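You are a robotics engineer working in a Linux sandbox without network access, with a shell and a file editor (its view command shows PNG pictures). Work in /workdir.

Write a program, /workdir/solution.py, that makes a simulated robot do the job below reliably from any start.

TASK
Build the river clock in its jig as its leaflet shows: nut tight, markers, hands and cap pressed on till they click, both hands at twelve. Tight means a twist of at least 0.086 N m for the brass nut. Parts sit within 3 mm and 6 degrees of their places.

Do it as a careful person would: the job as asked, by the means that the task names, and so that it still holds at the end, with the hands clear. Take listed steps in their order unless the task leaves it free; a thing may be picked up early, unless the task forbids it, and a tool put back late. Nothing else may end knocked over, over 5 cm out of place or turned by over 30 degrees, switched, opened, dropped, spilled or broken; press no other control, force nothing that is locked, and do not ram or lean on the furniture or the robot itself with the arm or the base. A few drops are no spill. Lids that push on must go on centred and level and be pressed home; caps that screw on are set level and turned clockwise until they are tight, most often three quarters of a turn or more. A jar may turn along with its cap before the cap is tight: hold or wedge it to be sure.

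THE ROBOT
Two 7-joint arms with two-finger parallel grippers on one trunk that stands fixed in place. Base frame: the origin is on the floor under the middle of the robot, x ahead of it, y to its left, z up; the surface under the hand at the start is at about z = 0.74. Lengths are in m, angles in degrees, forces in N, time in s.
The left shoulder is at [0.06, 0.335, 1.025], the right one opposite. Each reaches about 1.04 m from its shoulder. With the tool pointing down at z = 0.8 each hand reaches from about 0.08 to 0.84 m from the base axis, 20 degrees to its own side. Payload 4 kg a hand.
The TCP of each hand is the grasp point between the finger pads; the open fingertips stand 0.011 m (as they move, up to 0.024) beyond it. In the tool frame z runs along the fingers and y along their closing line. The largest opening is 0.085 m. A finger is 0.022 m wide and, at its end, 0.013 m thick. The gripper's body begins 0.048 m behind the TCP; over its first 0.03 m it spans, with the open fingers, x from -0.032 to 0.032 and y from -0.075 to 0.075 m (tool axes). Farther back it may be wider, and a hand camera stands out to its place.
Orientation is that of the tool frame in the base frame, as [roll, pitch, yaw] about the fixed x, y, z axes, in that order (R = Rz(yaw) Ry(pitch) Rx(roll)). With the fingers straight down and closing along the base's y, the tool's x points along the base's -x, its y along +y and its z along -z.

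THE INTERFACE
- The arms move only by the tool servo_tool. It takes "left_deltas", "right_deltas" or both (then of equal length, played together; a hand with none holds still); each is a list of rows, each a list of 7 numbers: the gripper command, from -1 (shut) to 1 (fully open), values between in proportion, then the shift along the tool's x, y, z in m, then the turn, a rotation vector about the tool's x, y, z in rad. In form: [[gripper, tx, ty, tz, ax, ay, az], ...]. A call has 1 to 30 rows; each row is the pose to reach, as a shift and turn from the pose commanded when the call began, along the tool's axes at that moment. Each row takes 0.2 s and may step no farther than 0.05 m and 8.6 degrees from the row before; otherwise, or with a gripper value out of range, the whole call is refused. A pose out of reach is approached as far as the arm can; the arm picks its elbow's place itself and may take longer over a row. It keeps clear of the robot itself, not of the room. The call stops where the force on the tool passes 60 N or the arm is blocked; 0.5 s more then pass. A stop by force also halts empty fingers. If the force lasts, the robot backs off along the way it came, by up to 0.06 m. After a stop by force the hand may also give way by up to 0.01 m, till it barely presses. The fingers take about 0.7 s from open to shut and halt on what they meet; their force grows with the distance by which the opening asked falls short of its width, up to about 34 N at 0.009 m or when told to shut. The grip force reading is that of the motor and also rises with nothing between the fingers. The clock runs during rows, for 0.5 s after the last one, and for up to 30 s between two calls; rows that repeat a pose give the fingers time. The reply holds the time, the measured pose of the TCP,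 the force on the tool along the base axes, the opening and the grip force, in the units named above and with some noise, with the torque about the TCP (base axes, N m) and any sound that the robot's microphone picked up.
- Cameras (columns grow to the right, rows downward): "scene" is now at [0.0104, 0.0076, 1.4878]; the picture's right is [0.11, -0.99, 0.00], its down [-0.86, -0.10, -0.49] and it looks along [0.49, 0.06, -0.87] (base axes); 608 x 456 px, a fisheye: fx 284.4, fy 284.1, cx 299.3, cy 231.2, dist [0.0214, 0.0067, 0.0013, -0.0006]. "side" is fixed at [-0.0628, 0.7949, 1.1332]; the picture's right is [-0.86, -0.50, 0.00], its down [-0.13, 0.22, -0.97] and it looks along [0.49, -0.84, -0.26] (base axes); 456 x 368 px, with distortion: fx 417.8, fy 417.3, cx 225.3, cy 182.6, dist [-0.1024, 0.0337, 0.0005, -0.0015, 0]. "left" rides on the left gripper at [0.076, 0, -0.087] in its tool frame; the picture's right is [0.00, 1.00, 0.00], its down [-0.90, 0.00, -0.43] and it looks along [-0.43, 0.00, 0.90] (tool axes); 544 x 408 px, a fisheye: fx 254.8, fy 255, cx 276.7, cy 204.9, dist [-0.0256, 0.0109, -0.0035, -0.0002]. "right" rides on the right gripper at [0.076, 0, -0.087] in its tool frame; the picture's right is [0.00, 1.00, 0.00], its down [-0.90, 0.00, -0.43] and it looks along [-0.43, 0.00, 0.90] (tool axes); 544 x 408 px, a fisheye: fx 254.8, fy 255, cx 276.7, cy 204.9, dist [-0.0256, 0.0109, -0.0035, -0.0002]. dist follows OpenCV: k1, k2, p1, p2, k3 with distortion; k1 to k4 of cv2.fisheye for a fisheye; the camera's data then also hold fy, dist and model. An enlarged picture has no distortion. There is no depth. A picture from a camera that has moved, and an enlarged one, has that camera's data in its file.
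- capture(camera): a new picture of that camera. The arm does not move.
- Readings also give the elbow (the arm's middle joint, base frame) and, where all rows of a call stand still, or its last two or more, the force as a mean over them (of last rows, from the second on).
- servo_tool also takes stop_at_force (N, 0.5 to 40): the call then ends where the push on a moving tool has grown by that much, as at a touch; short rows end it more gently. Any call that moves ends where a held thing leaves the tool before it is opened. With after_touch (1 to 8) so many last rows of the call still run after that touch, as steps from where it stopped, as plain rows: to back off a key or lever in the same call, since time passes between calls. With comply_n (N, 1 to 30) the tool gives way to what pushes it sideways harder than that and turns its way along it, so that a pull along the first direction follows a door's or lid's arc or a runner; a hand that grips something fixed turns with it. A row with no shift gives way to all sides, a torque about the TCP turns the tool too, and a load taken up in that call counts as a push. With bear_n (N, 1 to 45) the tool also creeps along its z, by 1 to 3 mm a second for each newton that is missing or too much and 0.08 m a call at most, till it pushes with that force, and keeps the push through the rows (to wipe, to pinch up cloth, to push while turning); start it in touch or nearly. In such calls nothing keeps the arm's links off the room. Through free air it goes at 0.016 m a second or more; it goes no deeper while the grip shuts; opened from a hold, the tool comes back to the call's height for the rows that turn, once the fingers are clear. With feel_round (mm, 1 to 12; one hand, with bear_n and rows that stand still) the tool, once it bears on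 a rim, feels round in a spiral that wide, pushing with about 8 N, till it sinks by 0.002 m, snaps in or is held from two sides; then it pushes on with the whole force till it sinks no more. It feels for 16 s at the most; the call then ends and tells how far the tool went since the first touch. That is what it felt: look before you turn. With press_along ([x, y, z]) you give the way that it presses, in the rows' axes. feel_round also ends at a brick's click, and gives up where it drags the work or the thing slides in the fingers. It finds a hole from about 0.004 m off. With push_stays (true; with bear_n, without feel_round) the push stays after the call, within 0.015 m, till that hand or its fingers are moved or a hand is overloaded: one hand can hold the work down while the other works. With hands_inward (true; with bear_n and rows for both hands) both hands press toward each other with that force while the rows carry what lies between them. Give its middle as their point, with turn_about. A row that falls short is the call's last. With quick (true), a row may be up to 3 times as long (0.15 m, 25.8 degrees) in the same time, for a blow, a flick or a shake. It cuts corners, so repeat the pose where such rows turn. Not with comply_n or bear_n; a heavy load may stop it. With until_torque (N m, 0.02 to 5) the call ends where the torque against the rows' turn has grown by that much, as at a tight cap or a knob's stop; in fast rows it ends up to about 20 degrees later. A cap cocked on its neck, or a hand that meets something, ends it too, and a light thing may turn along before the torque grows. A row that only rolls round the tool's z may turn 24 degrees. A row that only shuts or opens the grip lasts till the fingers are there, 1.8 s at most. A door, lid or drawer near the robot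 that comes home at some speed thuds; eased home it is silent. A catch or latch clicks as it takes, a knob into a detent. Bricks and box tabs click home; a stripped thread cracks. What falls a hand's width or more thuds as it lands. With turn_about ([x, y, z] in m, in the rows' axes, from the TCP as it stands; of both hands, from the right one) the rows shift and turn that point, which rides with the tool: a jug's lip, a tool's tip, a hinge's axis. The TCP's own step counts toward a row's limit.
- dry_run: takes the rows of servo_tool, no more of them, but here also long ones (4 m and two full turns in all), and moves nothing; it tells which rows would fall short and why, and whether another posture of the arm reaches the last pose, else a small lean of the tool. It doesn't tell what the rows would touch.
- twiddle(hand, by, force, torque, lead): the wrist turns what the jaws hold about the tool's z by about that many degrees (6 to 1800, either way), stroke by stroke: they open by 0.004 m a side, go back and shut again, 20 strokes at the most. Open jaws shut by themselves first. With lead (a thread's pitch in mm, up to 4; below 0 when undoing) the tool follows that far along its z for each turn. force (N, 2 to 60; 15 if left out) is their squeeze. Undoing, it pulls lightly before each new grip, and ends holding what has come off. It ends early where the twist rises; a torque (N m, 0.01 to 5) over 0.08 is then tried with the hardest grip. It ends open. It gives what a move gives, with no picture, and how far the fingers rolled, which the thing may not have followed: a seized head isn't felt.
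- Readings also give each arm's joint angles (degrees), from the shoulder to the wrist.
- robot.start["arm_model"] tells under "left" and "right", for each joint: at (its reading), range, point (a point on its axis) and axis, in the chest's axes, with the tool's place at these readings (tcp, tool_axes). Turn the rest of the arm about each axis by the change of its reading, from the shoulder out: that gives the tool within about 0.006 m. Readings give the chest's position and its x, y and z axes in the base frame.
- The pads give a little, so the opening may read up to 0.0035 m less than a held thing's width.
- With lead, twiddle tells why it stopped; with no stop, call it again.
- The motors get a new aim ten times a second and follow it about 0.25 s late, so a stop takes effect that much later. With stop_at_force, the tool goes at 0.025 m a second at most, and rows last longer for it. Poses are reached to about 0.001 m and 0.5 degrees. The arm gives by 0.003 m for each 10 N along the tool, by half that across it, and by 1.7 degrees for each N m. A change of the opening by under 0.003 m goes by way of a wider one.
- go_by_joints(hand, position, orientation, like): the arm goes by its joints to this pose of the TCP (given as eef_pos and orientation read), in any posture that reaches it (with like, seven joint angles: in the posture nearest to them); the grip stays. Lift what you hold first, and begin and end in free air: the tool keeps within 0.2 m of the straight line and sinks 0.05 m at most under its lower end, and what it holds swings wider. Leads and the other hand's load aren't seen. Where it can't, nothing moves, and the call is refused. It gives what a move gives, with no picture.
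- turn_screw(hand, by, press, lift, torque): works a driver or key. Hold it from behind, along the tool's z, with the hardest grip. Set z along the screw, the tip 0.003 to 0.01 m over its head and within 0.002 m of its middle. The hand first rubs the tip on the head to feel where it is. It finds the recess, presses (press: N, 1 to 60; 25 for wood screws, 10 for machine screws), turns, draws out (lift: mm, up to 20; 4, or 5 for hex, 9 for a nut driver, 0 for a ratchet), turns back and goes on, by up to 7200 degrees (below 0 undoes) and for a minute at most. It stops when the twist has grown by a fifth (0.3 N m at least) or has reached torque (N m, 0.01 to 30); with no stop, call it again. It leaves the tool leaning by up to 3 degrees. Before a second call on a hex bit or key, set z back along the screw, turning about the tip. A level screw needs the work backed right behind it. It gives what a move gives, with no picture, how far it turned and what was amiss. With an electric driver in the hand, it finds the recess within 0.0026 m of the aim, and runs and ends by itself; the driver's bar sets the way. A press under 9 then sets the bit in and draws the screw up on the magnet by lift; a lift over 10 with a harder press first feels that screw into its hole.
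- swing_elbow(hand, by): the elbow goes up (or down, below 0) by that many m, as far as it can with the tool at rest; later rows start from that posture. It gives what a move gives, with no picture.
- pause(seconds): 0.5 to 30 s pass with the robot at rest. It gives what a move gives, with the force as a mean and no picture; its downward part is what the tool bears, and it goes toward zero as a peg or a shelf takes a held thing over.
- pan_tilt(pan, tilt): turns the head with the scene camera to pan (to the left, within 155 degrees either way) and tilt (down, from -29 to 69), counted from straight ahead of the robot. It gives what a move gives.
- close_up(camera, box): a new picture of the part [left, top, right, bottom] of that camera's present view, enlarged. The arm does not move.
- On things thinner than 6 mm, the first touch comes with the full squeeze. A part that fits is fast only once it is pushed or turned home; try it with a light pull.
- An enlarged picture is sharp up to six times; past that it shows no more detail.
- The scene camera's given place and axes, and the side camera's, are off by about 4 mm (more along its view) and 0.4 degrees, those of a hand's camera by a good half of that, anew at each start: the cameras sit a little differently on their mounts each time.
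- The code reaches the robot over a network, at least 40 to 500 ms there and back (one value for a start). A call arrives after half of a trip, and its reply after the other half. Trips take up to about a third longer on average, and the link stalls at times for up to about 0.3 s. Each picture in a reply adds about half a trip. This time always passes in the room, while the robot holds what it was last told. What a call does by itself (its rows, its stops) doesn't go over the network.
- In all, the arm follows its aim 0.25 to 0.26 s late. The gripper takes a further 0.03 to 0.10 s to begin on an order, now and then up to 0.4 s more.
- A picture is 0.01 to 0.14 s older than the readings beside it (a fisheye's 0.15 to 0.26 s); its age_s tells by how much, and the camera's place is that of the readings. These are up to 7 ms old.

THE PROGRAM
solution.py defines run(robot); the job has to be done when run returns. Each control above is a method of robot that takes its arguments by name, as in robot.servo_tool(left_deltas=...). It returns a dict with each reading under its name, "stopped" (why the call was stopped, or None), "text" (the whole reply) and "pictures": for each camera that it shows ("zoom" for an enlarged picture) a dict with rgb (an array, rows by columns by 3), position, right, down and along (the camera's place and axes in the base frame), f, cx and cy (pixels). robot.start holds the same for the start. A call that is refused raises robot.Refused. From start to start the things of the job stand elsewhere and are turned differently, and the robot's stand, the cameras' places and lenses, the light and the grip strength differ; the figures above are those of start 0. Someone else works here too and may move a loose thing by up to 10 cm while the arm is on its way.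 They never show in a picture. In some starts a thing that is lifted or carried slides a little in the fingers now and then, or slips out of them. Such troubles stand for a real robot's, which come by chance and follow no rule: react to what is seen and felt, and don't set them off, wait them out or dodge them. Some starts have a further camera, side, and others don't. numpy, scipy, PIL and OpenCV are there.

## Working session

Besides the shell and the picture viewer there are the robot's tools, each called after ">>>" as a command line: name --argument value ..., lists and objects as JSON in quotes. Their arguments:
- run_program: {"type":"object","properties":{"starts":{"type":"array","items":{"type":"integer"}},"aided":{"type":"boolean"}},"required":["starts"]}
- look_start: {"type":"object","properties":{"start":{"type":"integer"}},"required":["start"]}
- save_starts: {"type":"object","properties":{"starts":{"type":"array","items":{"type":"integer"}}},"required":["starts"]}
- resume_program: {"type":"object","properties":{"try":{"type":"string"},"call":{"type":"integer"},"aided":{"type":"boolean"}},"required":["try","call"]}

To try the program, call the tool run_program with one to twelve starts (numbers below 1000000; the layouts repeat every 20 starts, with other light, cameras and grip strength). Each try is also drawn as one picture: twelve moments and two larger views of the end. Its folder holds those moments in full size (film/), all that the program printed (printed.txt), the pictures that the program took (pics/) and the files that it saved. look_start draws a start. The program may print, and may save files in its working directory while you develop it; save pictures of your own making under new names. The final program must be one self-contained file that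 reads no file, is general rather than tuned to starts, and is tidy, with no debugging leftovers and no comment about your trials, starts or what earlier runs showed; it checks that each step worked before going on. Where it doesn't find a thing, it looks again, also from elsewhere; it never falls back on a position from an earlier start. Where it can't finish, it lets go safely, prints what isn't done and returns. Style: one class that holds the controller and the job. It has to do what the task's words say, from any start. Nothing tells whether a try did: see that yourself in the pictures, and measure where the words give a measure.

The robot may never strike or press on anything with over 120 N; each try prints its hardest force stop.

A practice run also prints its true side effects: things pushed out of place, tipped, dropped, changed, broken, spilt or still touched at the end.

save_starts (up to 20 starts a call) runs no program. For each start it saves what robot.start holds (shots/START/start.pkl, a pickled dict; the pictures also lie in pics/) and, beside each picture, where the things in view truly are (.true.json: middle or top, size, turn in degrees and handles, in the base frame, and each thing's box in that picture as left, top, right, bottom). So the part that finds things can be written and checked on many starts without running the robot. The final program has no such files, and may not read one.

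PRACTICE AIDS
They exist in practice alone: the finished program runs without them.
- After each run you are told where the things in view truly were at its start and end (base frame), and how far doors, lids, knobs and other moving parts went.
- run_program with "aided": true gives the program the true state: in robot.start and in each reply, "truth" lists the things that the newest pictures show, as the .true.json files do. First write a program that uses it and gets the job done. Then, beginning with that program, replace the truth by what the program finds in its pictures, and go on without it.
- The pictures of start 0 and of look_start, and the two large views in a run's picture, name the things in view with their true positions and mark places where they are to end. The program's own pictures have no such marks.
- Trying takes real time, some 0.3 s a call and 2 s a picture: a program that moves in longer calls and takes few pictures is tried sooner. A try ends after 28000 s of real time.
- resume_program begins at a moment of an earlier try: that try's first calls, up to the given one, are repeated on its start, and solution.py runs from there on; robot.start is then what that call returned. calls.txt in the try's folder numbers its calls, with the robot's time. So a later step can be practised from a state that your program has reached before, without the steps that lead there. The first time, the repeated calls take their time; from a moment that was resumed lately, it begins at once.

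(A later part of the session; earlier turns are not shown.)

```bash
cd /workdir; sed -n 700,1300p dev/clock.py
```

```text
    """Which pixels have the green of the trays, in warm light or in cold."""
    red, green, blue = np.moveaxis(picture, -1, 0)
    return (green > 1.06 * red) & (green > blue) & (green ** 2.0 > 1.22 * red * blue)


def spot_trays(views):
    """The markers' holder and the wider parts board, as obstacles."""
    trays = []
    for top in (HOLDER, BOARD):
        (foot, points), (face, _) = top_view(views, BENCH), top_view(views, top)
        green = np.all([ndimage.binary_fill_holes(tray_green(one)) for one in (foot, face)], 0)
        trays += [block(tray.centre, top, half=np.array([tray.length, tray.width]) * MM / 2,
                        yaw=tray.yaw) for tray in blobs(green, foot, points, 8000, 70000)
                  if (tray.width < 110) == (top == HOLDER)]
    return trays


def unlikeness(part, blob, shade, sizes=3):
    """How unlike a part a patch of a top view is; shade is the colour of the trays there."""
    red, _, blue = np.log(blob.colour / shade)
    looks = [blob.length, blob.width, red, red - blue]
    return np.linalg.norm((looks - part.looks) / [sizes, sizes, 0.3, 0.3])


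def spot_changes(view, earlier, known):
    """Patches that a view shows and an earlier one from there didn't, other than known parts."""
    (picture, points), (before, _) = top_view([view], TRAY), top_view([earlier], TRAY)
    now, then = (cv2.GaussianBlur(np.log(one + 12), (0, 0), 1) for one in (picture, before))
    shadows = cv2.medianBlur((128 + 100 * (now - then)).clip(0, 255).astype("u1"), 61)
    now, near = now - (shadows - 128.0) / 100, np.ones((3, 3), "u1")
    change = np.maximum(now - cv2.dilate(then, near), cv2.erode(then, near) - now).max(-1)
    mask = (change > 0.14) & ~tray_green(picture) & (picture[..., 1] > 1) & (before[..., 1] > 1)
    mask[mask] = ~covered(view, points[mask], known)
    return blobs(ndimage.binary_closing(mask, near), picture, points, 40, 2500)


def tray_shade(views):
    picture, _ = top_view(views, TRAY)
    return np.median(np.r_[picture[tray_green(picture)], [(70, 100, 80)]], 0)


def spot_parts(views, parts):
    """Pairs of a part and its rough pose, for those of the parts that lie on the green trays.

    The yaw of a round part is the one to grip it with.
    """
    picture, points = top_view(views, TRAY + 4 * MM)
    tray = tray_green(picture)
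    found = blobs(ndimage.binary_fill_holes(tray) & ~tray, picture, points, 60, 1500)
    if not found or not parts:
        return []
    shade = tray_shade(views)
    unlike = np.minimum(4, [[unlikeness(part, blob, shade) for blob in found] for part in parts])
    pairs = []
    for row, column in zip(*linear_sum_assignment(unlike ** 2)):
        part, blob = parts[row], found[column]
        if unlike[row, column] < 4:
            yaw = blob.yaw if part.blade.size else 90 if part.stem else 120
            pairs.append((part, np.r_[at(blob.centre - part.middle[0] * toward(yaw), TRAY), yaw]))
    return pairs


class ClockBuilder:
    """The controller of both arms, and the job."""

    def __init__(self, robot):
        self.robot = robot
        self.state = dict(robot.start)
        self.lens = dict(robot.start["pictures"])
        self.aim = {hand: self.pose(hand) for hand in PARKING}
        self.gap = {hand: FULL_OPENING for hand in PARKING}
        self.shut, self.taken_from = {hand: 0 for hand in PARKING}, {}
        self.width = {hand: 0 for hand in PARKING}
        self.camera_shift = {camera: np.zeros(3) for camera in ("left", "right", "scene")}
        self.jig = self.axis = self.twelve = self.clasp = self.vacated = None
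        self.views, self.reference, self.trays = [], [], []
        self.loose = [RUBBER, STEEL, NUT, *[BRASS] * 4, *[MAPLE] * 8, HOUR, MINUTE, CAP]
        self.stock, self.mounted, self.popped = [], [], False
        self.colours = {id(part): np.zeros((48, 48, 48)) for part in self.loose}
        self.begin_step()

    def begin_step(self):
        self.clicks = self.failures = self.examined = self.in_vain = 0
        self.home = self.laid = self.trail = self.in_hand = self.middle_in_hand = None
        self.lifted, self.misses = False, []

    # --- Readings and moves ----------------------------------------------------------------------

    def call(self, control, **arguments):
        """Use a control, and listen. A pop undoes this step's click, or else an earlier one."""
        reply = getattr(self.robot, control)(**arguments)
        self.state.update(reply)
        for row in reply["text"].splitlines():
            if row.startswith("heard"):
                self.clicks += row.count("snap") + row.count("click") - row.count("pop")
        if self.clicks < 0:
            self.clicks, self.popped = 0, True
        return reply

    def pose(self, hand):
        turn = Rotation.from_euler("xyz", self.state[f"{hand}_orientation"], degrees=True)
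        return np.array(self.state[f"{hand}_eef_pos"]), turn

    def height(self, hand):
        return self.state[f"{hand}_eef_pos"][2]

    def is_shut_on_something(self, hand):
        return self.gap[hand] == self.shut[hand] < self.state[f"{hand}_opening"] - 2 * MM

    def holds(self, hand):
        """Whether the fingers still hold what they took."""
        return (self.is_shut_on_something(hand)
                and abs(self.state[f"{hand}_opening"] - self.width[hand]) < 2.5 * MM)

    def check_hold(self, hand):
        if not self.holds(hand):
            raise RuntimeError("it slipped out of the fingers")

    def rows(self, hand, poses):
        grip = float(np.clip(2 * self.gap[hand] / FULL_OPENING - 1, -1, 1))
        origin, back = self.aim[hand][0], self.aim[hand][1].inv()
        return {f"{hand}_deltas": [
            [grip, *back.apply(place - origin).tolist(), *(back * turn).as_rotvec().tolist()]
            for place, turn in poses]}

    def follow(self, hand, poses, **options):
        """Lead the tool through poses; False if it was stopped, which only touch may do."""
        for first in range(0, len(poses), 24):
            leg, start, held = poses[first:first + 24], self.pose(hand)[0], self.holds(hand)
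            reply = self.call("servo_tool", **self.rows(hand, leg), **options)
            self.aim[hand] = leg[-1]
            if held:
                self.trail = np.linspace(start, self.pose(hand)[0], 20)
            if reply["stopped"] or "out of reach" in reply["text"]:
                self.aim[hand] = self.pose(hand)
                if not (options and reply["stopped"]):
                    raise RuntimeError(f"the {hand} arm: {reply['stopped'] or 'out of reach'}")
                return False
        return True

    def anchor(self, hand, place=None, like=None):
        """Tell the arm its pose in full; after a touch it is only roughly known what it aims at."""
        place, turn = self.aim[hand][0] if place is None else place, self.aim[hand][1]
        self.call("go_by_joints", hand=hand, position=place.tolist(),
                  orientation=turn.as_euler("xyz", degrees=True).tolist(),
                  like=like or list(self.state[f"{hand}_joint angles"]))
        self.aim[hand] = (place, turn)

    def move(self, hand, place, turn=None, step=0.04, **options):
        end = (np.array(place), self.aim[hand][1] if turn is None else turn)
        return self.follow(hand, line(hand, [self.aim[hand], end], step), **options)

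    def shift(self, hand, by, step=0.04, **options):
        return self.move(hand, self.aim[hand][0] + by, step=step, **options)

    def grip(self, hand, gap):
        """Set the fingers to a gap; 0 shuts them with their whole force."""
        self.gap[hand] = gap
        try:
            self.follow(hand, [self.aim[hand]])
        except RuntimeError:  # The robot halts when a thing jumps between the fingers.
            self.follow(hand, [self.aim[hand]] * 3)

    def settle(self, hand, place, turn=None, via=(), step=0.04, **options):
        """Come down on a place ever more slowly, which is how the arm stands most exactly."""
        turn = self.aim[hand][1] if turn is None else turn
        corners = [self.aim[hand], *via]
        over = np.clip(corners[-1][0][2] - place[2], 0, 22 * MM)
        corners.append((place + over * UP, turn))
        last = [(place + share * over * UP, turn) for share in (0.65, 0.4, 0.2, 0.08, 0)]
        return self.follow(hand, line(hand, corners, step) + last, **options)

    def travel(self, hand, place, turn, gap=None):
        """Go up, across over everything on the bench and down to a place."""
        self.rise(hand, CRUISE)
        self.lean(hand, 0)
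        if gap is not None:
            self.gap[hand] = gap
        over = at(place, max(CRUISE, place[2] + 22 * MM))
        if abs(lean_of(turn)) > 5:
            self.move(hand, over, tool(yaw_of(turn)))
            self.lean(hand, lean_of(turn))
        self.settle(hand, place, turn, [(over, turn)])

    def lean(self, hand, lean):
        """Bring the tool to a lean bit by bit, and keep the elbow from swinging out meanwhile."""
        place, turn = self.aim[hand]
        for now in np.linspace(lean_of(turn), lean, int((abs(lean - lean_of(turn)) + 23) / 14))[1:]:
            self.move(hand, place, tool(yaw_of(turn), now))
            for _ in range(3):
                if self.state[f"{hand}_elbow"][1] < ELBOW_BOUND:
                    shoulder, *others = self.state[f"{hand}_joint angles"]
                    self.anchor(hand, like=[shoulder + 40, *others])

    def rise(self, hand, z):
        """Go straight up to a height, gently at first."""
        place, turn = self.aim[hand]
        if place[2] < z - 5 * MM:
            clear = (at(place, min(z, place[2] + 15 * MM)), turn)
            self.follow(hand, line(hand, [(place, turn), clear], 5.1 * MM)
                        + line(hand, [clear, (at(place, z), turn)], 0.025))
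            self.anchor(hand)

    def bring(self, hand, place, turn, low):
        """Carry a thing low over the bench, so it can't fall far, then up beside the jig and on."""
        start = self.aim[hand][0]
        far = [point for point in np.linspace(at(start, low), at(place, low), 40)
               if apart(point, self.jig) > JIG_BERTH and start[2] < low < place[2]]
        self.rise(hand, low if far else place[2])
        via = [(far[-1], turn), (at(far[-1], place[2]), turn)] if far else []
        self.settle(hand, place, turn, via, step=0.02)

    def park(self, hand):
        place, turn = np.array(PARKING[hand]), tool(INWARD[hand])
        if np.linalg.norm(self.aim[hand][0] - place) > 0.02:
            self.rise(hand, CRUISE)
            self.lean(hand, 0)
            self.move(hand, place, turn)
            if self.state[f"{hand}_joint angles"][0] > 35:
                self.anchor(hand, like=ELBOW_UP)

    def probe(self, hand, depth, force, step=2.5 * MM):
        """Go down by a depth, but no farther than a touch of that force; whether it touched."""
        return not self.shift(hand, -depth * UP, step, stop_at_force=force)

    def bear(self, hand, force, **options):
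        """Let the tool sink until it bears on something with a force."""
        place, turn = self.aim[hand]
        way = {"press_along": turn.inv().apply(-UP).tolist()} if abs(lean_of(turn)) > 3 else {}
        if not self.follow(hand, [self.aim[hand]] * 15, bear_n=force, **way, **options) or options:
            place = self.pose(hand)[0]
        self.anchor(hand, at(place, self.height(hand)))

    def descend(self, place, turn):
        """Set the right TCP on a place, at just the right height; False if it met something."""
        for again in range(5):
            if again:
                self.anchor("right", place + 3 * MM * UP)
            if not self.settle("right", place, turn, stop_at_force=4):
                return False
            if np.linalg.norm((self.pose("right")[0] - place) * [0.4, 0.4, 1]) < 0.8 * MM:
                break
        return True

    def lower(self, hand, place, entry, force=3):
        """Bring the TCP down to within entry of a place, feeling for the way where held up."""
        clicks, start = self.clicks, self.aim[hand][0]
        self.move(hand, at(place, start[2] - 8 * MM), step=3 * MM)
        tries, options = 3, {}
        while self.height(hand) > place[2] + entry and self.clicks == clicks:
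            before = self.height(hand)
            self.bear(hand, force, **options)
            self.check_hold(hand)
            held_up = before - self.height(hand) < 2 * MM
            tries -= held_up
            if tries < 0:
                raise RuntimeError("it didn't go down to its seat")
            if held_up and options:
                self.anchor(hand, at(place, self.height(hand) + 2 * MM))
            options = {"feel_round": 3} if held_up else {}

    def take(self, hand, width=None, shut=0):
        """Shut the fingers, fully or to a gap, on a thing, or on a thing of that width."""
        gap, self.shut[hand] = self.gap[hand], shut
        self.grip(hand, shut)
        self.taken_from[hand] = (self.pose(hand), gap)
        self.width[hand] = width or self.state[f"{hand}_opening"]
        if not self.holds(hand):
            self.grip(hand, gap)
            raise RuntimeError("the fingers missed it")

    def unhand(self):
        """Open fingers that have lost their part and have shut on something else, like the shaft."""
        for hand in PARKING:
            if self.is_shut_on_something(hand) and not self.holds(hand):
                self.grip(hand, self.state[f"{hand}_opening"] + 8 * MM)

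    def put_back(self, hand):
        """Set what the hand holds down where it was taken from, and let go."""
        if self.holds(hand):
            (place, turn), gap = self.taken_from[hand]
            self.travel(hand, place + 0.025 * UP, turn)
            self.probe(hand, 0.027, 4)
            self.grip(hand, gap)

    # --- Looking ---------------------------------------------------------------------------------

    def look(self, camera, point, half):
        """A close-up of what lies within half of a point."""
        lens = self.lens[camera]
        if camera == "scene":
            origin = lens["position"]
            axes = np.array([lens["right"], lens["down"], lens["along"]]).T
        else:
            tcp, turn = self.pose(camera)
            origin, axes = tcp + turn.apply(CAMERA_PLACE), (turn * CAMERA_TURN).as_matrix()
        ray = (point - origin) @ axes
        aside = np.hypot(*ray[:2]) + 1e-9
        middle = [lens["cx"], lens["cy"]] + lens["f"] * np.arctan2(aside, ray[2]) * ray[:2] / aside
        reach = max(30, lens["f"] * half / np.linalg.norm(ray))
        size = np.array(lens["rgb"].shape[1::-1])
        box = np.r_[np.clip(middle - reach, 0, size - 20), np.clip(middle + reach, 20, size)]
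        zoom = self.call("close_up", camera=camera, box=box.astype(int).tolist())["pictures"]["zoom"]
        view = SimpleNamespace(
            rgb=zoom["rgb"], f=zoom["f"], centre=np.array([zoom["cx"], zoom["cy"]]),
            axes=np.array([zoom["right"], zoom["down"], zoom["along"]]).T)
        if camera == "scene":
            view.origin = zoom["position"] + self.camera_shift[camera]
        else:
            view.origin = (origin + zoom["position"]) / 2 + turn.apply(self.camera_shift[camera])
            view.tcp = view.origin - turn.apply(CAMERA_PLACE + self.camera_shift[camera])
            view.in_tool = turn.inv().as_matrix() @ view.axes
        return view

    def look_from(self, hand, eye, yaw, point, half, gap=None):
        """A close-up of a point from the hand's camera, which is brought to eye."""
        self.travel(hand, eye - tool(yaw).apply(CAMERA_PLACE), tool(yaw), gap)
        return self.look(hand, point, half)

    def look_down(self, hand, point, over, half, gap=None):
        return self.look_from(hand, point + over * UP, INWARD[hand], point, half, gap)

    def calibrate(self, hand):
        """Learn how the hand's camera sits on its mount, from its fingers on several grounds."""
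        place, shifts = self.aim[hand][0], []
        for gap, aside in ((0.06, 0.08), (0.035, 0.06), (0.045, 0.04), (0.055, 0.02), (0.03, 0)):
            self.move(hand, place + aside * toward(INWARD[hand]))
            self.grip(hand, gap)
            tcp, turn = self.pose(hand)
            view = self.look(hand, tcp + turn.apply(0.02 * UP), gap / 2 + 0.02)
            view.origin, view.axes = CAMERA_PLACE, view.in_tool
            pose, score = fit(view, finger_outline(self.state[f"{hand}_opening"]), [0, 0, 0, 0],
                              [8 * MM, 8 * MM, 8 * MM, 0], MM)
            if score > FOUND:
                shifts.append(-pose[:3])
        if len(shifts) < 3:
            raise RuntimeError(f"the {hand} camera doesn't show its fingers")
        self.camera_shift[hand] = np.median(shifts, 0)

    def head_views(self):
        for hand in PARKING:
            self.park(hand)
        self.views = [self.look("scene", np.array([0.48, y, TRAY]), 0.22)
                      for y in (0.34, 0.07, -0.2)]
        return self.views

    def surveys(self, hand):
        """Views of the bench: the last ones, new ones from the head, then some from the hand."""
        yield self.views
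        yield self.head_views()
        side = np.sign(PARKING[hand][1])
        yield [self.look_down(hand, np.array([x, 0.05 + side * y, TRAY]), 0.38, 0.2)
               for x, y in ((0.4, 0.25), (0.57, 0.25), (0.57, 0.03), (0.4, 0.03))]

    def rounds(self):
        """Views that can be repeated: the head's, then what the dial hides from the head."""
        self.gap["right"] = 0.03
        yield self.head_views()
        for offset in ((0.06, -0.24, 0.33), (0.15, 0, 0.33)):
            eye = self.jig[:3] + offset
            yield [self.look_from("right", eye, 0, at(eye - [0.06, 0, 0], TRAY), 0.22)]

    # --- The jig and the movement ----------------------------------------------------------------

    def prepare(self):
        """Bring the arms clear of the room and of the head's view, and find the jig."""
        for hand, place in PARKING.items():
            self.call("go_by_joints", hand=hand, position=list(place),
                      orientation=[180, 0, INWARD[hand]], like=ELBOW_UP)
            self.aim[hand] = self.pose(hand)
        self.call("pan_tilt", pan=6, tilt=58)
        self.lens["scene"] = self.call("capture", camera="scene")["pictures"]["scene"]
        for views in self.surveys("left"):
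            rough = spot_jig(views) if views else None
            if rough is None:
                continue
            self.look_down("left", at(rough, POCKET), 0.217, 0.12)
            self.calibrate("left")
            view = self.look("left", at(rough, POCKET), 0.12)
            self.jig, score = fit(view, jig_outline(), rough, [0.025, 0.025, 0, 5], 3 * MM)
            if score > 0.6 * FOUND:
                if views is self.views:
                    self.camera_shift["scene"] += (self.jig - rough)[:3]
                    for view in views:
                        view.origin = view.origin + (self.jig - rough)[:3]
                return
        raise RuntimeError("it isn't to be seen")

    def movement_grip(self, movement, dial):
        """The yaw, width and fingertip height of a grip that has room round the movement."""
        def room(yaw):
            ends = [movement[:3] + reach * toward(yaw + 90) for reach in np.linspace(-.06, .06, 7)]
            return min(min(apart(end, dial) - DIAL_RADIUS - 0.02,
                           outside(yawed(-self.jig[3]).apply(end - self.jig[:3]),
                                   (-0.1, -0.085), (0.08, 0.085))) for end in ends)

        for yaw in wrap(movement[3], 90) + np.array([-90, 0]):
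            if room(yaw) > 0 or movement[2] > BENCH + MM:
                return yaw, CASE_WIDTH, movement[2] + CASE_HEIGHT / 2
        return wrap(bearing(movement - dial) + 90, 180) - 90, BUSH_WIDTH, BENCH + 22 * MM

    def fetch_movement(self):
        """Lift the movement; return where it stood, or a place clear of the dial, or None."""
        for views in self.surveys("left"):
            dial = spot_dial(views, self.jig)
            if dial is None:
                continue
            movement = spot_movement(views, [(dial, DIAL_RADIUS - 0.02),
                                             (at(self.jig, POCKET + 3 * MM), 0.03)])
            if movement is None:
                continue
            self.views = []
            yaw, width, z = self.movement_grip(movement, dial)
            self.travel("left", movement[:3] + 0.1 * UP, tool(yaw), width + 0.019)
            view = self.look("left", movement[:3] + CASE_HEIGHT * UP, 0.06)
            movement, score = fit_solid(view, case_outline, movement, [0.012, 0.012, 0, 9], 2 * MM)
            if score < 1.2 * FOUND:
                continue
            if width == CASE_WIDTH:
                yaw += wrap(movement[3] - yaw, 90)
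            if not self.settle("left", at(movement, z + fingertip(width)), tool(yaw),
                               [(movement[:3] + 0.09 * UP, tool(yaw))], stop_at_force=8):
                raise RuntimeError("the fingers met something on their way down")
            self.take("left", width)
            self.shift("left", 0.022 * UP, step=5 * MM)
            overhang = DIAL_RADIUS + 0.05 - apart(movement, dial)
            if overhang > 0 and movement[2] < BENCH + MM:
                away = overhang * toward(bearing(movement - dial))
                (place, turn), gap = self.taken_from["left"]
                self.taken_from["left"] = ((place + away, turn), gap)
                self.shift("left", away, step=0.01)
                movement[:3] += away
            return movement
        return None

    def tilt_movement_back(self):
        """Take a movement that lies on its side, and set it down so that it comes to its back."""
        for blob in black_patches(self.head_views(), 0.12):
            guess = through(self.views[0].origin, blob.centre, BENCH + CASE_WIDTH / 2)
            view = self.look_down("left", guess, 0.22, 0.08, CASE_WIDTH + 0.019)
            pose, score, tilt = fit_toppled(view, guess)
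            if score > 1.4 * FOUND:
                pose[3] = wrap(pose[3] + 45) - 45
                place = pose[:3] + fingertip(CASE_WIDTH) * UP
                self.travel("left", place + 0.05 * UP, tool(pose[3]))
                if not self.settle("left", place, stop_at_force=8):
                    raise RuntimeError("the fingers met something on their way down")
                self.take("left")
                self.travel("left", self.vacated + 0.07 * UP, tool(INWARD["left"], tilt - 55))
                self.probe("left", 0.04, 4)
                self.grip("left", CASE_WIDTH + 0.019)
                return True
        return False

    def set_movement(self):
        """Put the movement into its pocket. Only a grip taken on the bench is surely level."""
        self.put_back("left")
        taken = self.fetch_movement()
        if taken is None:
            toppled = self.vacated is not None and self.tilt_movement_back()
            self.views = []
            raise RuntimeError("it had fallen over" if toppled else "it isn't to be seen")
        (place, turn), gap = self.taken_from["left"]
        drop = place[2] - taken[2]
        if taken[2] > BENCH + MM and self.vacated is not None:
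            self.taken_from["left"] = ((self.vacated + (drop - 3 * MM) * UP, turn), gap)
            raise RuntimeError("it has to be gripped anew on the bench")
        self.vacated = taken[:3]
        over = at(self.jig, POSTS + 0.02 + drop)
        self.bring("left", over, yawed(wrap(self.jig[3] - taken[3], 90)) * turn, over[2])
        self.settle("left", at(self.jig, POCKET + 0.018 + drop), stop_at_force=6)
        self.check_hold("left")
        self.lower("left", at(self.jig, POCKET + drop), 2.5 * MM, 6)
        self.grip("left", gap - 7 * MM)
        self.park("left")
        self.check_movement()

    def check_movement(self):
        self.look_down("right", at(self.jig, POCKET), 0.217, 0.12)
        self.calibrate("right")
        view = self.look("right", at(self.jig, POCKET + CASE_HEIGHT), 0.05)
        movement, score = fit_solid(view, case_outline, [*at(self.jig, POCKET), self.jig[3]],
                                    [8 * MM, 8 * MM, 0, 10], 2 * MM)
        if score < FOUND or apart(movement, self.jig) > 4.5 * MM:
            raise RuntimeError("it isn't in the pocket")
        self.axis = movement[:3]
        self.reference = [next(self.rounds())]

    # --- The dial --------------------------------------------------------------------------------

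    def clasp_side(self, dial):
        """Where the right hand is to bear on the rim, as an angle from twelve o'clock.

        Both hands must keep off the flat and the jig's posts, and within the arms' reach.
        """
        def cost(side):
            fingers = yawed(-self.jig[3]).apply(
                dial[:3] + 0.115 * toward(dial[3] + side) - self.jig[:3])
            room = apart(np.abs(fingers), (49.5 * MM, 49.5 * MM))
            return abs(side + dial[3] + 105) + abs(side + 90) / 2 + 3000 * max(0, 0.06 - room)

        return min(range(-130, -49, 5), key=cost)

    def clasp_pose(self, hand, clasp):
        """The pose of a tool whose open fingers lean against the dial's rim.

        clasp: x and y of the dial, height of the fingertips, bearing of the right hand and
        distance of the fingertips from the middle
        """
        side = clasp[3] + 180 * (hand == "left")
        turn = tool(side + 180) * Rotation.from_euler("y", CLASP_LEAN, degrees=True)
        tips = clasp[:3] + clasp[4] * toward(side)
        return tips - turn.apply([11 * MM, 0, fingertip(CLASP_GAP)]), turn

    def carry(self, clasps):
        """Lead both hands through clasps."""
        for first in range(0, len(clasps), 30):
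            leg = clasps[first:first + 30]
            paths = {hand: [self.clasp_pose(hand, clasp) for clasp in leg] for hand in PARKING}
            reply = self.call("servo_tool", **self.rows("left", paths["left"]),
                              **self.rows("right", paths["right"]))
            if reply["stopped"] or "out of reach" in reply["text"]:
                self.aim = {hand: self.pose(hand) for hand in PARKING}
                raise RuntimeError(f"both arms: {reply['stopped'] or 'out of reach'}")
            self.aim = {hand: paths[hand][-1] for hand in PARKING}
            self.clasp = leg[-1]

    def carry_by(self, step, x=0, y=0, z=0, yaw=0, reach=0):
        """Move both hands as one and let them come to rest."""
        change = np.array([x, y, z, yaw, reach])
        count = int(np.linalg.norm(change * [1, 1, 1, 0.002, 1]) / step) + 1
        shares = [*np.arange(1, count + 1) / count, 1, 1]
        self.carry([self.clasp + share * change for share in shares])

    def squeeze(self):
        """Bring the hands together until they press on the rim with the right force."""
        for _ in range(8):
            push = np.subtract(self.state["right_ft_force"], self.state["left_ft_force"]) / 2
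            missing = CLASP_FORCE - push @ toward(self.clasp[3])
            if abs(missing) < 2.5:
                return
            self.carry_by(1.5 * MM, reach=-np.clip(missing * 0.6 * MM, -3 * MM, 4 * MM))
        raise RuntimeError("the hands don't get hold of it")

    def unclasp(self):
        """Part the hands and lift them. The robot halts once it notices that the dial is gone."""
        for _ in range(3):
            with suppress(RuntimeError):
                self.carry_by(1.5 * MM, reach=DIAL_RADIUS + 8 * MM - self.clasp[4])
                break
        self.carry_by(8 * MM, z=CRUISE - self.clasp[2])
        self.clasp = None

    def fetch_dial(self):
        """Clasp the dial between both hands; return its pose."""
        for views in self.surveys("left"):
            dial = spot_dial(views, self.jig)
            if dial is None:
                continue
            self.park("right")
            view = self.look_down("left", dial[:3], 0.217, 0.115, CLASP_GAP)
            dial, score = fit_dial(view, dial[:3], 0.015)
            if score < FOUND:
                continue
            dial[3] = wrap(dial[3])
            self.clasp = np.array([*at(dial, CRUISE), dial[3] + self.clasp_side(dial),
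                                   DIAL_RADIUS + 6 * MM])
            for hand in PARKING:
                self.gap[hand] = CLASP_GAP
                self.rise(hand, CRUISE)
                self.settle(hand, *self.clasp_pose(hand, self.clasp))
            tips = max(dial[2] - DIAL_THICKNESS - 6 * MM, BENCH + 11 * MM)
            self.carry_by(0.02, z=dial[2] + 0.02 - CRUISE)
            if apart(self.see_dial(dial, 0.015), dial) > 4.5 * MM:
                raise RuntimeError("it has been moved")
            self.carry_by(5 * MM, z=tips - self.clasp[2])
            self.carry_by(2 * MM, reach=-0.012)
            self.squeeze()
            return dial
        raise RuntimeError("it isn't to be seen")

    def carry_dial(self, dial, goal):
        """Lift the dial higher than the shaft and carry it over a goal; return its pose."""
        over = np.array([*at(goal, SHAFT_TIP + 0.015 + DIAL_THICKNESS), goal[3]])
        x, y, z, yaw = over - dial
        self.carry_by(4 * MM, z=z)
        self.squeeze()
        self.carry_by(0.01, x, y, yaw=yaw)
        return self.see_dial(over, 0.015)

    def see_dial(self, guess, span):
        """The pose of the dial between the hands."""
        view = self.look("right", guess[:3], 0.13)
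        dial, _ = fit(view, dial_outline(), guess, [span, span, 0.012, 6], 3 * MM)
        dial, score = fit(view, dial_outline(), dial, [2 * MM, 2 * MM, 4 * MM, 2], MM)
        if score < 0.5 * FOUND:
            raise RuntimeError("it isn't seen between the hands")
        return dial

    def align_dial(self, dial):
        """Carry the dial over the shaft and turn it like the jig; return its pose."""
```

```bash
cd /workdir; sed -n 1301,1700p dev/clock.py
```

```text
        dial = self.carry_dial(dial, [*self.axis, self.jig[3]])
        for _ in range(4):
            x, y, _ = self.axis - dial[:3]
            yaw = self.jig[3] - dial[3]
            if np.hypot(x, y) < MM and abs(yaw) < 0.7:
                break
            self.carry_by(2 * MM, x, y, yaw=yaw)
            dial = self.see_dial(dial + [x, y, 0, yaw], 4 * MM)
        return dial

    def sway_down(self, depth, width, twist):
        """Lower the dial while it sways through its place from all sides and turns to and fro."""
        rows = np.arange(1, 31 if width else 13)
        swing = np.sin(rows * np.pi / 3)
        self.carry([self.clasp + [*at(width * out * toward(6 * row), -depth * row / len(rows)),
                                  twist * out, 0] for row, out in zip(rows, swing)])

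    def lower_dial(self, dial):
        """Bring the dial down, clear of the pins; return its pose and whether it found the thread."""
        step = THREAD_TOP + DIAL_THICKNESS
        self.carry_by(2 * MM, z=step + 5 * MM - dial[2])
        dial[2], held_up, threaded = step + 5 * MM, False, False
        while dial[2] > FACE + 3 * MM and dial[2] - self.clasp[2] < DIAL_THICKNESS + 0.02:
            depth = min(0.011, dial[2] - FACE + 2 * MM)
            self.sway_down(depth, 3 * MM * (held_up or not threaded), threaded)
            before, dial = dial[2], dial - [0, 0, depth, 0]
            with suppress(RuntimeError):
                dial = self.see_dial(dial + [0, 0, depth / 2, 0], 3 * MM)
            held_up = before - dial[2] < depth / 2
            if not threaded and dial[2] < step - 3 * MM:
                self.carry_by(MM, *PIN_ROOM * toward(self.jig[3])[:2])
                threaded = True
        return dial, threaded

    def set_dial(self):
        try:
            home = self.fetch_dial()
            dial, threaded = self.lower_dial(self.align_dial(home))
            if not threaded:
                dial = self.carry_dial(dial, home)
                self.carry_by(3 * MM, z=max(home[2] - dial[2], BENCH + 0.012 - self.clasp[2]))
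                raise RuntimeError("it didn't go down to its seat")
        finally:
            if self.clasp is not None:
                self.unclasp()
            self.views = []
        self.park("left")
        for _ in range(3):
            with suppress(RuntimeError):
                return self.check_dial()
            self.nudge_dial()
        return self.check_dial()

    def nudge_dial(self):
        """Press the dial's flat side down and away from the pins, on which it may have caught."""
        way = toward(self.jig[3])
        self.travel("right", at(self.axis, FACE + 0.025 + fingertip(0)) - 0.042 * way, tool(90), 0)
        self.probe("right", 0.027, 3)
        place, turn = self.aim["right"]
        self.follow("right", [(place + row * 0.2 * MM * way, turn) for row in range(20)], bear_n=8)
        self.anchor("right", self.pose("right")[0])

    def check_dial(self, marked=False):
        view = self.look_down("right", at(self.axis, FACE), 0.217, 0.115, 0.03)
        dial, score = fit(view, dial_outline(marked), [*at(self.axis, FACE), self.jig[3]],
                          [6 * MM, 6 * MM, 4 * MM, 40], 2 * MM)
        if (score < FOUND or apart(dial, self.axis) > 4 * MM or dial[2] > FACE + 3 * MM
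                or abs(dial[3] - self.jig[3]) > 5.5):
            raise RuntimeError("the dial doesn't sit right in the jig")
        self.reference = list(self.rounds())
        self.axis, self.twelve = at((self.axis + dial[:3]) / 2, FACE), dial[3]

    # --- Fetching a small part -------------------------------------------------------------------

    def guesses(self, part):
        """Rough poses of a part on its tray, from ever newer looks at the bench."""
        for number, views in enumerate(self.surveys("right")):
            if number == 0 and self.failures:
                continue
            if number or not self.stock:
                self.stock, self.trays = spot_parts(views, self.loose), spot_trays(views)
            for index, (kind, pose) in enumerate(self.stock):
                if kind is part:
                    del self.stock[index]
                    self.home = pose[:3]
                    yield pose
                    break

    def see(self, part, guess, span, turn):
        """The pose of an upright small part near a guess, its score and the view."""
        guess = np.array(guess)
        view = self.look("right", guess[:3] + part.middle[0] * toward(guess[3]),
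                         0.04 + part.middle[0] / 2)
        return *fit_solid(view, partial(part_outline, part), guess,
                          [span, span, 0, turn if part.blade.size else 0], 1.5 * MM), view

    def pinch(self, width):
        """Take a thin thing that lies flat, with a light grip and the tips pressed on the ground."""
        self.bear("right", 8)
        self.shift("right", -7 * MM * UP)
        self.take("right", shut=width - 7 * MM)

    def grasp(self, part, guess, play=0.011):
        """Grip an upright part near a guess; False if it isn't there."""
        width = 2 * part.radius
        self.travel("right", guess[:3] + 0.055 * UP, tool(guess[3]), width + play)
        pose, score, view = self.see(part, guess, 0.01, 12)
        face = project(view, placed(arc(0.75 * part.radius, part.wall), pose[None])[:, :, 0])
        face = cv2.remap(view.rgb, face, None, cv2.INTER_LINEAR)
        if score < FOUND or tray_green(face).mean() > 0.6:
            return False
        self.colours[id(part)] += part_palette(view, part, pose)
        place = pose[:3] + (part.bite + fingertip(width)) * UP
        if self.descend(place, tool(pose[3])):
            self.take("right", width)
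        elif self.height("right") > place[2] - min(part.bite, 0) + 2.5 * MM:
            raise RuntimeError("the fingers met something on their way down")
        elif part.thin:
            turn = tool(pose[3], PINCH_LEAN)
            corner = turn.apply([-7 * MM, 0, fingertip(width)])
            self.anchor("right", place + 0.012 * UP)
            self.settle("right", pose[:3] + 4 * MM * UP - corner, turn)
            self.pinch(width)
        else:
            self.take("right", width)
        self.note_held(pose[:3], pose[:3] + yawed(pose[3]).apply(part.middle))
        self.misses = []
        return True

    def note_held(self, origin, middle):
        tcp, turn = self.pose("right")
        self.in_hand, self.middle_in_hand = turn.inv().apply([origin - tcp, middle - tcp]) * [1, 0, 1]
        self.lifted, self.laid = True, None

    def obtain(self, part, target):
        """Get a part into the fingers; False if it turns out to be on its target already."""
        if self.clicks:
            return False
        if not self.lifted and (self.failures < 2 or self.failures % 3 == 0):
            if any(self.grasp(part, guess) for guess in self.guesses(part)):
                return True
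        return self.retrieve(part, target)

    # --- A small part that has gone astray -------------------------------------------------------

    def obstacles(self):
        """What stands on the bench by now."""
        def on_jig(x, y):
            return self.jig[:3] + yawed(self.jig[3]).apply([x, y, 0]) * MM

        blocks = [block(on_jig(-9.5, 0), TRAY, half=(90 * MM, 85 * MM), yaw=self.jig[3]),
                  block(self.jig, POCKET + 5 * MM, half=(38 * MM, 38 * MM), yaw=self.jig[3]),
                  block(self.jig, RUBBER.seat, half=(28 * MM, 28 * MM), yaw=self.jig[3]),
                  block(self.axis, SHAFT_TIP, BUSH_WIDTH / 2, bottom=RUBBER.seat), *self.trays]
        blocks += [block(on_jig(x, y), POSTS, 7 * MM) for x in (-49.5, 49.5) for y in (-49.5, 49.5)]
        blocks += [block(on_jig(-84, y), POSTS + 11 * MM, 5 * MM) for y in (-26, 26)]
        blocks += [part_block(part, pose) for part, pose in self.stock + self.mounted]
        if self.twelve is not None:
            blocks.append(block(self.axis, FACE, DIAL_RADIUS, bottom=FACE - DIAL_THICKNESS))
        return blocks

    def ground(self, point):
        """The height of what lies under a point."""
        return max([BENCH] + [one.top for one in self.obstacles()
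                              if beside(one, point) < 0 and one.top < point[2] + 3 * MM])

    def follow_trays(self, part):
        """Take stock anew, less a part that is astray, if the head sees that a tray has moved."""
        before, self.trays = self.trays, spot_trays(self.views)
        if len(before) != len(self.trays) or any(
                apart(old.centre, new.centre) > 6 * MM for old, new in zip(before, self.trays)):
            self.stock = spot_parts(self.views, without(self.loose, part))

    def sightings(self, part, seat):
        """Rough places where the middle of a part may have come to lie, the likeliest first."""
        if self.laid is not None:
            yield self.laid
        home = seat if self.home is None else self.home + part.middle
        way = np.linspace(home, seat, 20) if self.trail is None else self.trail
        for number, (earlier, views) in enumerate(zip(self.reference, self.rounds())):
            if number == 0:
                self.follow_trays(part)
            places, obstacles, shade = [], self.obstacles(), tray_shade(views)
            for view, before in zip(views, earlier):
                for blob in spot_changes(view, before, self.mounted + self.stock):
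                    heights = np.arange(SHAFT_TIP, BENCH, -MM)[:, None]
                    sight = through(view.origin, blob.centre, heights)
                    free = np.cumsum(overlap(obstacles, sight) > 0) == 0
                    place = sight[max(0, free.sum() - 7)]
                    astray = min(apart(place, one) for one in way) / 0.03
                    places.append((astray + unlikeness(part, blob, shade, 10), place))
            places.sort(key=lambda pair: pair[0])
            yield from (place for doubt, place in places[:3] if doubt < 6)
            if number == 0:
                yield from (seat + part.entry / 2 * UP, home)
            yield from (place for _, place in places[:6])

    def examine(self, part, guess, known):
        """Look at a place from two sides, clear of the dial, and fit a part to what is there."""
        def stations(way, near):
            eyes = [at(guess, CRUISE - CAMERA_PLACE[2]) + reach * toward(way)
                    for reach in (near, near + 0.13)]
            return [(eye, (way + 90) % 180) for eye in eyes]

        def cost(option):
            total = option[1] / 10 + abs(wrap(option[0] - 60 * self.examined)) / 1e5
            for eye, yaw in stations(*option):
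                total += outside(eye, (0.33, -0.25), (0.6, 0.3))
                total += strain(eye - tool(yaw).apply(CAMERA_PLACE), tool(yaw)) * 5 * MM
                total += sum(max(0, DIAL_RADIUS + 0.015 - apart(through(eye, guess, z), self.axis))
                             for z in (FACE - DIAL_THICKNESS, FACE)
                             if z > guess[2] + 0.01 and self.twelve is not None)
            return total

        option = min(itertools.product(range(0, 360, 30), (-0.05, 0, 0.05, 0.1)), key=cost)
        self.examined += 1
        views = [self.look_from("right", eye, yaw, guess, 0.04 + part.middle[0], 0.03)
                 for eye, yaw in stations(*option)]
        colours = self.colours[id(part)] / max(self.colours[id(part)].sum(), 1)
        if not part.stem:
            return fit_tumbled(views, part, colours, guess, known, part.tilts)
        found = self.fit_marker(views, part, colours, guess, known)
        if found.score < 2 * FOUND:  # In a shadow only its shape tells a marker.
            shape = self.fit_marker(views, part, 0 * colours, guess, known)
            if shape.score > (2.25 if abs(shape.up[2]) < 0.7 else 2.6) * FOUND:
                return shape
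        return found

    def fit_marker(self, views, part, colours, guess, known):
        """How a marker lies. From above both its ends look alike, but its head's height differs."""
        erect, inverted = (fit_tumbled(views, part, colours, guess, known, tilts)
                           for tilts in (part.tilts[:6], part.tilts[6:]))
        if min(erect.up[2], -inverted.up[2]) < 0.8:
            return max(erect, inverted, key=lambda one: one.evidence)
        on_stem = erect.origin[2] - self.ground(erect.middle) > part.stem - 2 * MM
        return erect if on_stem or erect.score > inverted.score + 0.07 else inverted

    def search(self, part, target):
        """How and where a part lies. Each search that was in vain makes the next less strict."""
        seat, seen = target[:3] + yawed(target[3]).apply(part.middle), []
        least = FOUND * max(2 - self.in_vain / 4, 1.5)
        for guess in self.sightings(part, seat):
            if all(np.linalg.norm(guess - other) > 8 * MM for other in seen):
                seen.append(guess)
                known = self.stock + [(kind, pose) for kind, pose in self.mounted
                                      if max(apart(guess, seat), apart(pose, target)) > 8 * MM]
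                found = self.examine(part, guess, known)
                below = apart(found.origin, target) < 4 * MM and found.origin[2] < part.seat - 5 * MM
                if (found.score > (least if found.evidence > 20 else 2 * FOUND) and not below
                        and found.middle[2] > BENCH - 8 * MM):
                    self.laid, self.in_vain = found.middle, 0
                    return found
        self.laid, self.in_vain = None, self.in_vain + 1
        raise RuntimeError("it isn't to be seen")

    def grips(self, part, found):
        """Ways to take a part; the cheapest let the tool stand it up by a change of its lean."""
        head = found.origin + part.wall / 2 * found.up
        under = part.wall / 2 * abs(found.up[2]) + part.radius * np.hypot(*found.up[:2])
        ground = self.ground(found.middle)
        aloft = head[2] - under - ground > 4 * MM
        floor = head[2] - under - MM if aloft else ground
        above = max(head[2] - floor, under)
        most, stands = 25 if part.blade.size else MOST_LEAN, found.up[2] > STANDS
        ways = list(itertools.product(range(0, 360, 15), range(-40, 51, 10), np.arange(-7, 8, 3.5)))
        if part.blade.size and stands:
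            ways += [(turned, 0, way * out) for turned, way in ((0, -1), (180, 1)) for out in (20, 27)]
        for (turned, lean, aside), play in itertools.product(ways, (0.011, 0.006)):
            yaw, aside, by_blade = 45 + wrap(found.yaw + turned - 45), aside * MM, abs(aside) > 7
            sin, cos = np.sin(np.radians(lean)), np.cos(np.radians(lean))
            depth = (above - 11 * MM * abs(sin) - aside * sin) / cos
            turn = tool(yaw, lean)
            up = turn.inv().apply(found.up)
            upright = np.degrees(np.arctan2(up[0], -up[2]))
            later = np.clip(upright, LEAST_LEAN, most) if abs(up[1]) < 0.6 else 0
            plain = lean == 0 and abs(aside) < MM
            if part.blade.size:
                askew = abs(np.sin(np.radians(turned))) ** (1 + stands) + (90 < turned < 270) / 8
                plain = plain and turned == 0
            elif stands:
                askew = abs(np.cos(np.radians(turned))) * np.hypot(*found.up[:2]) / 4
            else:
                askew = min(abs(up[1]), 0.5)
            width = max(2 * part.radius, (part.top + part.stem) * abs(up[1]))
            across = up[1] * part.stem / 2
            cost = (150 * askew + min(abs(upright - later), 30 + abs(upright - later) / 3)
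                    + abs(lean) / 3 + abs(yaw - 90) / 30 + abs(aside) / MM + 15 * (play < 0.01)
                    + 30 * (stands and not plain) * (1 + (part is STEEL and lean == 0))
                    + 40 * max(0, min(3 * MM, under / 2) - depth) / MM)
            yield SimpleNamespace(
                cost=cost, turn=turn, yaw=yaw, later=later, aloft=aloft, plain=plain, play=play,
                width=2 * part.blade[0] if by_blade else width, thin=part.thin or by_blade,
                roll=-EDGE_ROLL * round(up[1]) * bool(found.roll),
                tips=at(head, floor + above) - turn.apply([aside, across, -depth]))

    def plan_grip(self, part, found):
        """The best grip for which the gripper has room all the way in and the arm has reach."""
        obstacles, best = [*self.obstacles(), *spot_leaflet(self.reference[0]), KEEP_OUT], None
        if part.blade.size:
            obstacles.append(block(found.middle, found.origin[2] + BLADE_THICKNESS, yaw=found.yaw,
                                   half=(part.middle[0], part.blade[0] - 2.5 * MM)))
        for grip in sorted(self.grips(part, found), key=lambda grip: grip.cost):
            if best and grip.cost > best.cost:
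                break
            back = grip.turn.apply(-UP)
            way = grip.tips + np.array([min(out, 0.07) * back + max(0, out - 0.07) * UP
                                        for out in np.arange(0, 0.13, 0.014)])
            hull = way[:, None] + grip.turn.apply(gripper_hull(grip.width + grip.play))
            tcps = [way[0] + 0.024 * back, at(way[-1] + 0.024 * back, CRUISE)]
            grip.cost += (40 * max(0, overlap(obstacles, hull, 2.5 * MM).max() / MM - 1)
                          + 2 * overlap(obstacles, hull[0], 8 * MM).max() / MM
                          + 6 * max(strain(tcp, grip.turn) for tcp in tcps)
                          + 50 * sum(apart(miss.tips, grip.tips) < 0.01
                                     and abs(wrap(miss.yaw - grip.yaw, 180)) < 10
                                     for miss in self.misses))
            if best is None or grip.cost < best.cost:
                best = grip
        return best

    def comes_loose(self, way):
        """Draw what the fingers hold a little way, and ease it back unless it comes freely."""
        start = self.pose("right")[0]
        self.anchor("right", start)
        self.shift("right", 3 * MM * way, MM)
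        pull = -(self.call("pause", seconds=1)["right_ft_force"] @ way)
        self.width["right"] = self.state["right_opening"]
        self.check_hold("right")
        if pull > 1.3:
            self.move("right", start, step=MM)
        return pull <= 1.3

    def pick_up(self, part, found, grip):
        """Take a part however it lies; False if a light pull doesn't move it."""
        back = grip.turn.apply(-UP)
        place = grip.tips + fingertip(2 * part.radius) * back
        self.travel("right", place + 0.07 * back, grip.turn, grip.width + grip.play)
        try:
            if self.move("right", place + 0.012 * back, step=5 * MM, stop_at_force=4):
                self.move("right", place - 3 * MM * back * (not grip.aloft), step=2 * MM,
                          stop_at_force=4)
            if (self.pose("right")[0] - place) @ back > 5 * MM:
                raise RuntimeError("the fingers met something on their way down")
            self.pinch(grip.width) if grip.thin and not grip.aloft else self.take("right")
            self.note_held(found.origin, found.middle)
            free = self.state["right_opening"] < grip.width + 2.5 * MM and self.comes_loose(back)
            if not free:
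                self.grip("right", grip.width + grip.play)
            return free
        finally:
            self.move("right", place + 0.07 * back, step=0.01)

    def lay_down(self, part, lean=0, roll=0):
        """Set the held part down, with the tool at a lean or a roll, on a flat place with room."""
        if part is RUBBER:
            rest = self.jig[:3] + yawed(self.jig[3]).apply([-0.08, JIG_BERTH, 0])
        elif part.blade.size and self.trays:
            rest = at(self.trays[0].centre, self.trays[0].top)
        elif part is CAP:
            rest = at(self.axis, FACE) + 0.036 * toward(self.twelve - 105)
        else:
            rest = at(self.axis, FACE) + 0.043 * toward(self.twelve - 45)
        turn = tool(60 if part is RUBBER else LEAN_YAW - 180 * (roll < 0), lean, roll)
        place = rest + (part.stem + 0.018) * UP - turn.apply(self.in_hand)
        self.travel("right", place + 0.01 * UP * bool(roll), turn)
        self.check_hold("right")
        self.probe("right", 0.035, 3, 1.5 * MM)
        self.grip("right", self.state["right_opening"] + 0.01)
        self.shift("right", turn.apply(-0.025 * UP) + 0.02 * UP * (not roll), 6 * MM)
        self.laid = at(place + turn.apply(self.middle_in_hand), rest[2] + 7 * MM)
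        self.misses = []

    def retrieve(self, part, target):
        """Find a part again, stand it up and grip it; False if it is on its target."""
        if self.holds("right"):
            self.lay_down(part)
        elif part.thin and self.laid is None and self.see_seated(part, target) is not None:
            return False
        for _ in range(4):
            found = self.search(part, target)
            upright = found.up[2] > STANDS
            arrived = ((upright or part.stem or part is NUT) and apart(found.origin, target) < 3.5 * MM
                       and found.origin[2] - part.seat < MM + (not part.thin) * part.entry + 2 * MM)
            grip = self.plan_grip(part, found)
            self.misses.append(grip)
            if arrived and len(self.misses) == 1:
                return False
            levels = [self.ground(found.middle) + part.stem]
            levels += [TRAY for tray in self.trays if beside(tray, found.origin) < 0
                       and (tray.top == HOLDER) == bool(part.stem)]
            level = min(levels, key=lambda z: abs(z - found.origin[2] - MM))
            if (upright and grip.plain and abs(level - found.origin[2]) < 6 * MM
                    and (part.thin or len(self.misses) < 4) and not (arrived and part is NUT)
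                    and self.grasp(part, np.r_[at(found.origin, level), grip.yaw], grip.play)):
                return True
            if self.pick_up(part, found, grip):
                self.lay_down(part, grip.later, grip.roll)
            elif arrived:
                return False
        raise RuntimeError("it won't stand up")
```

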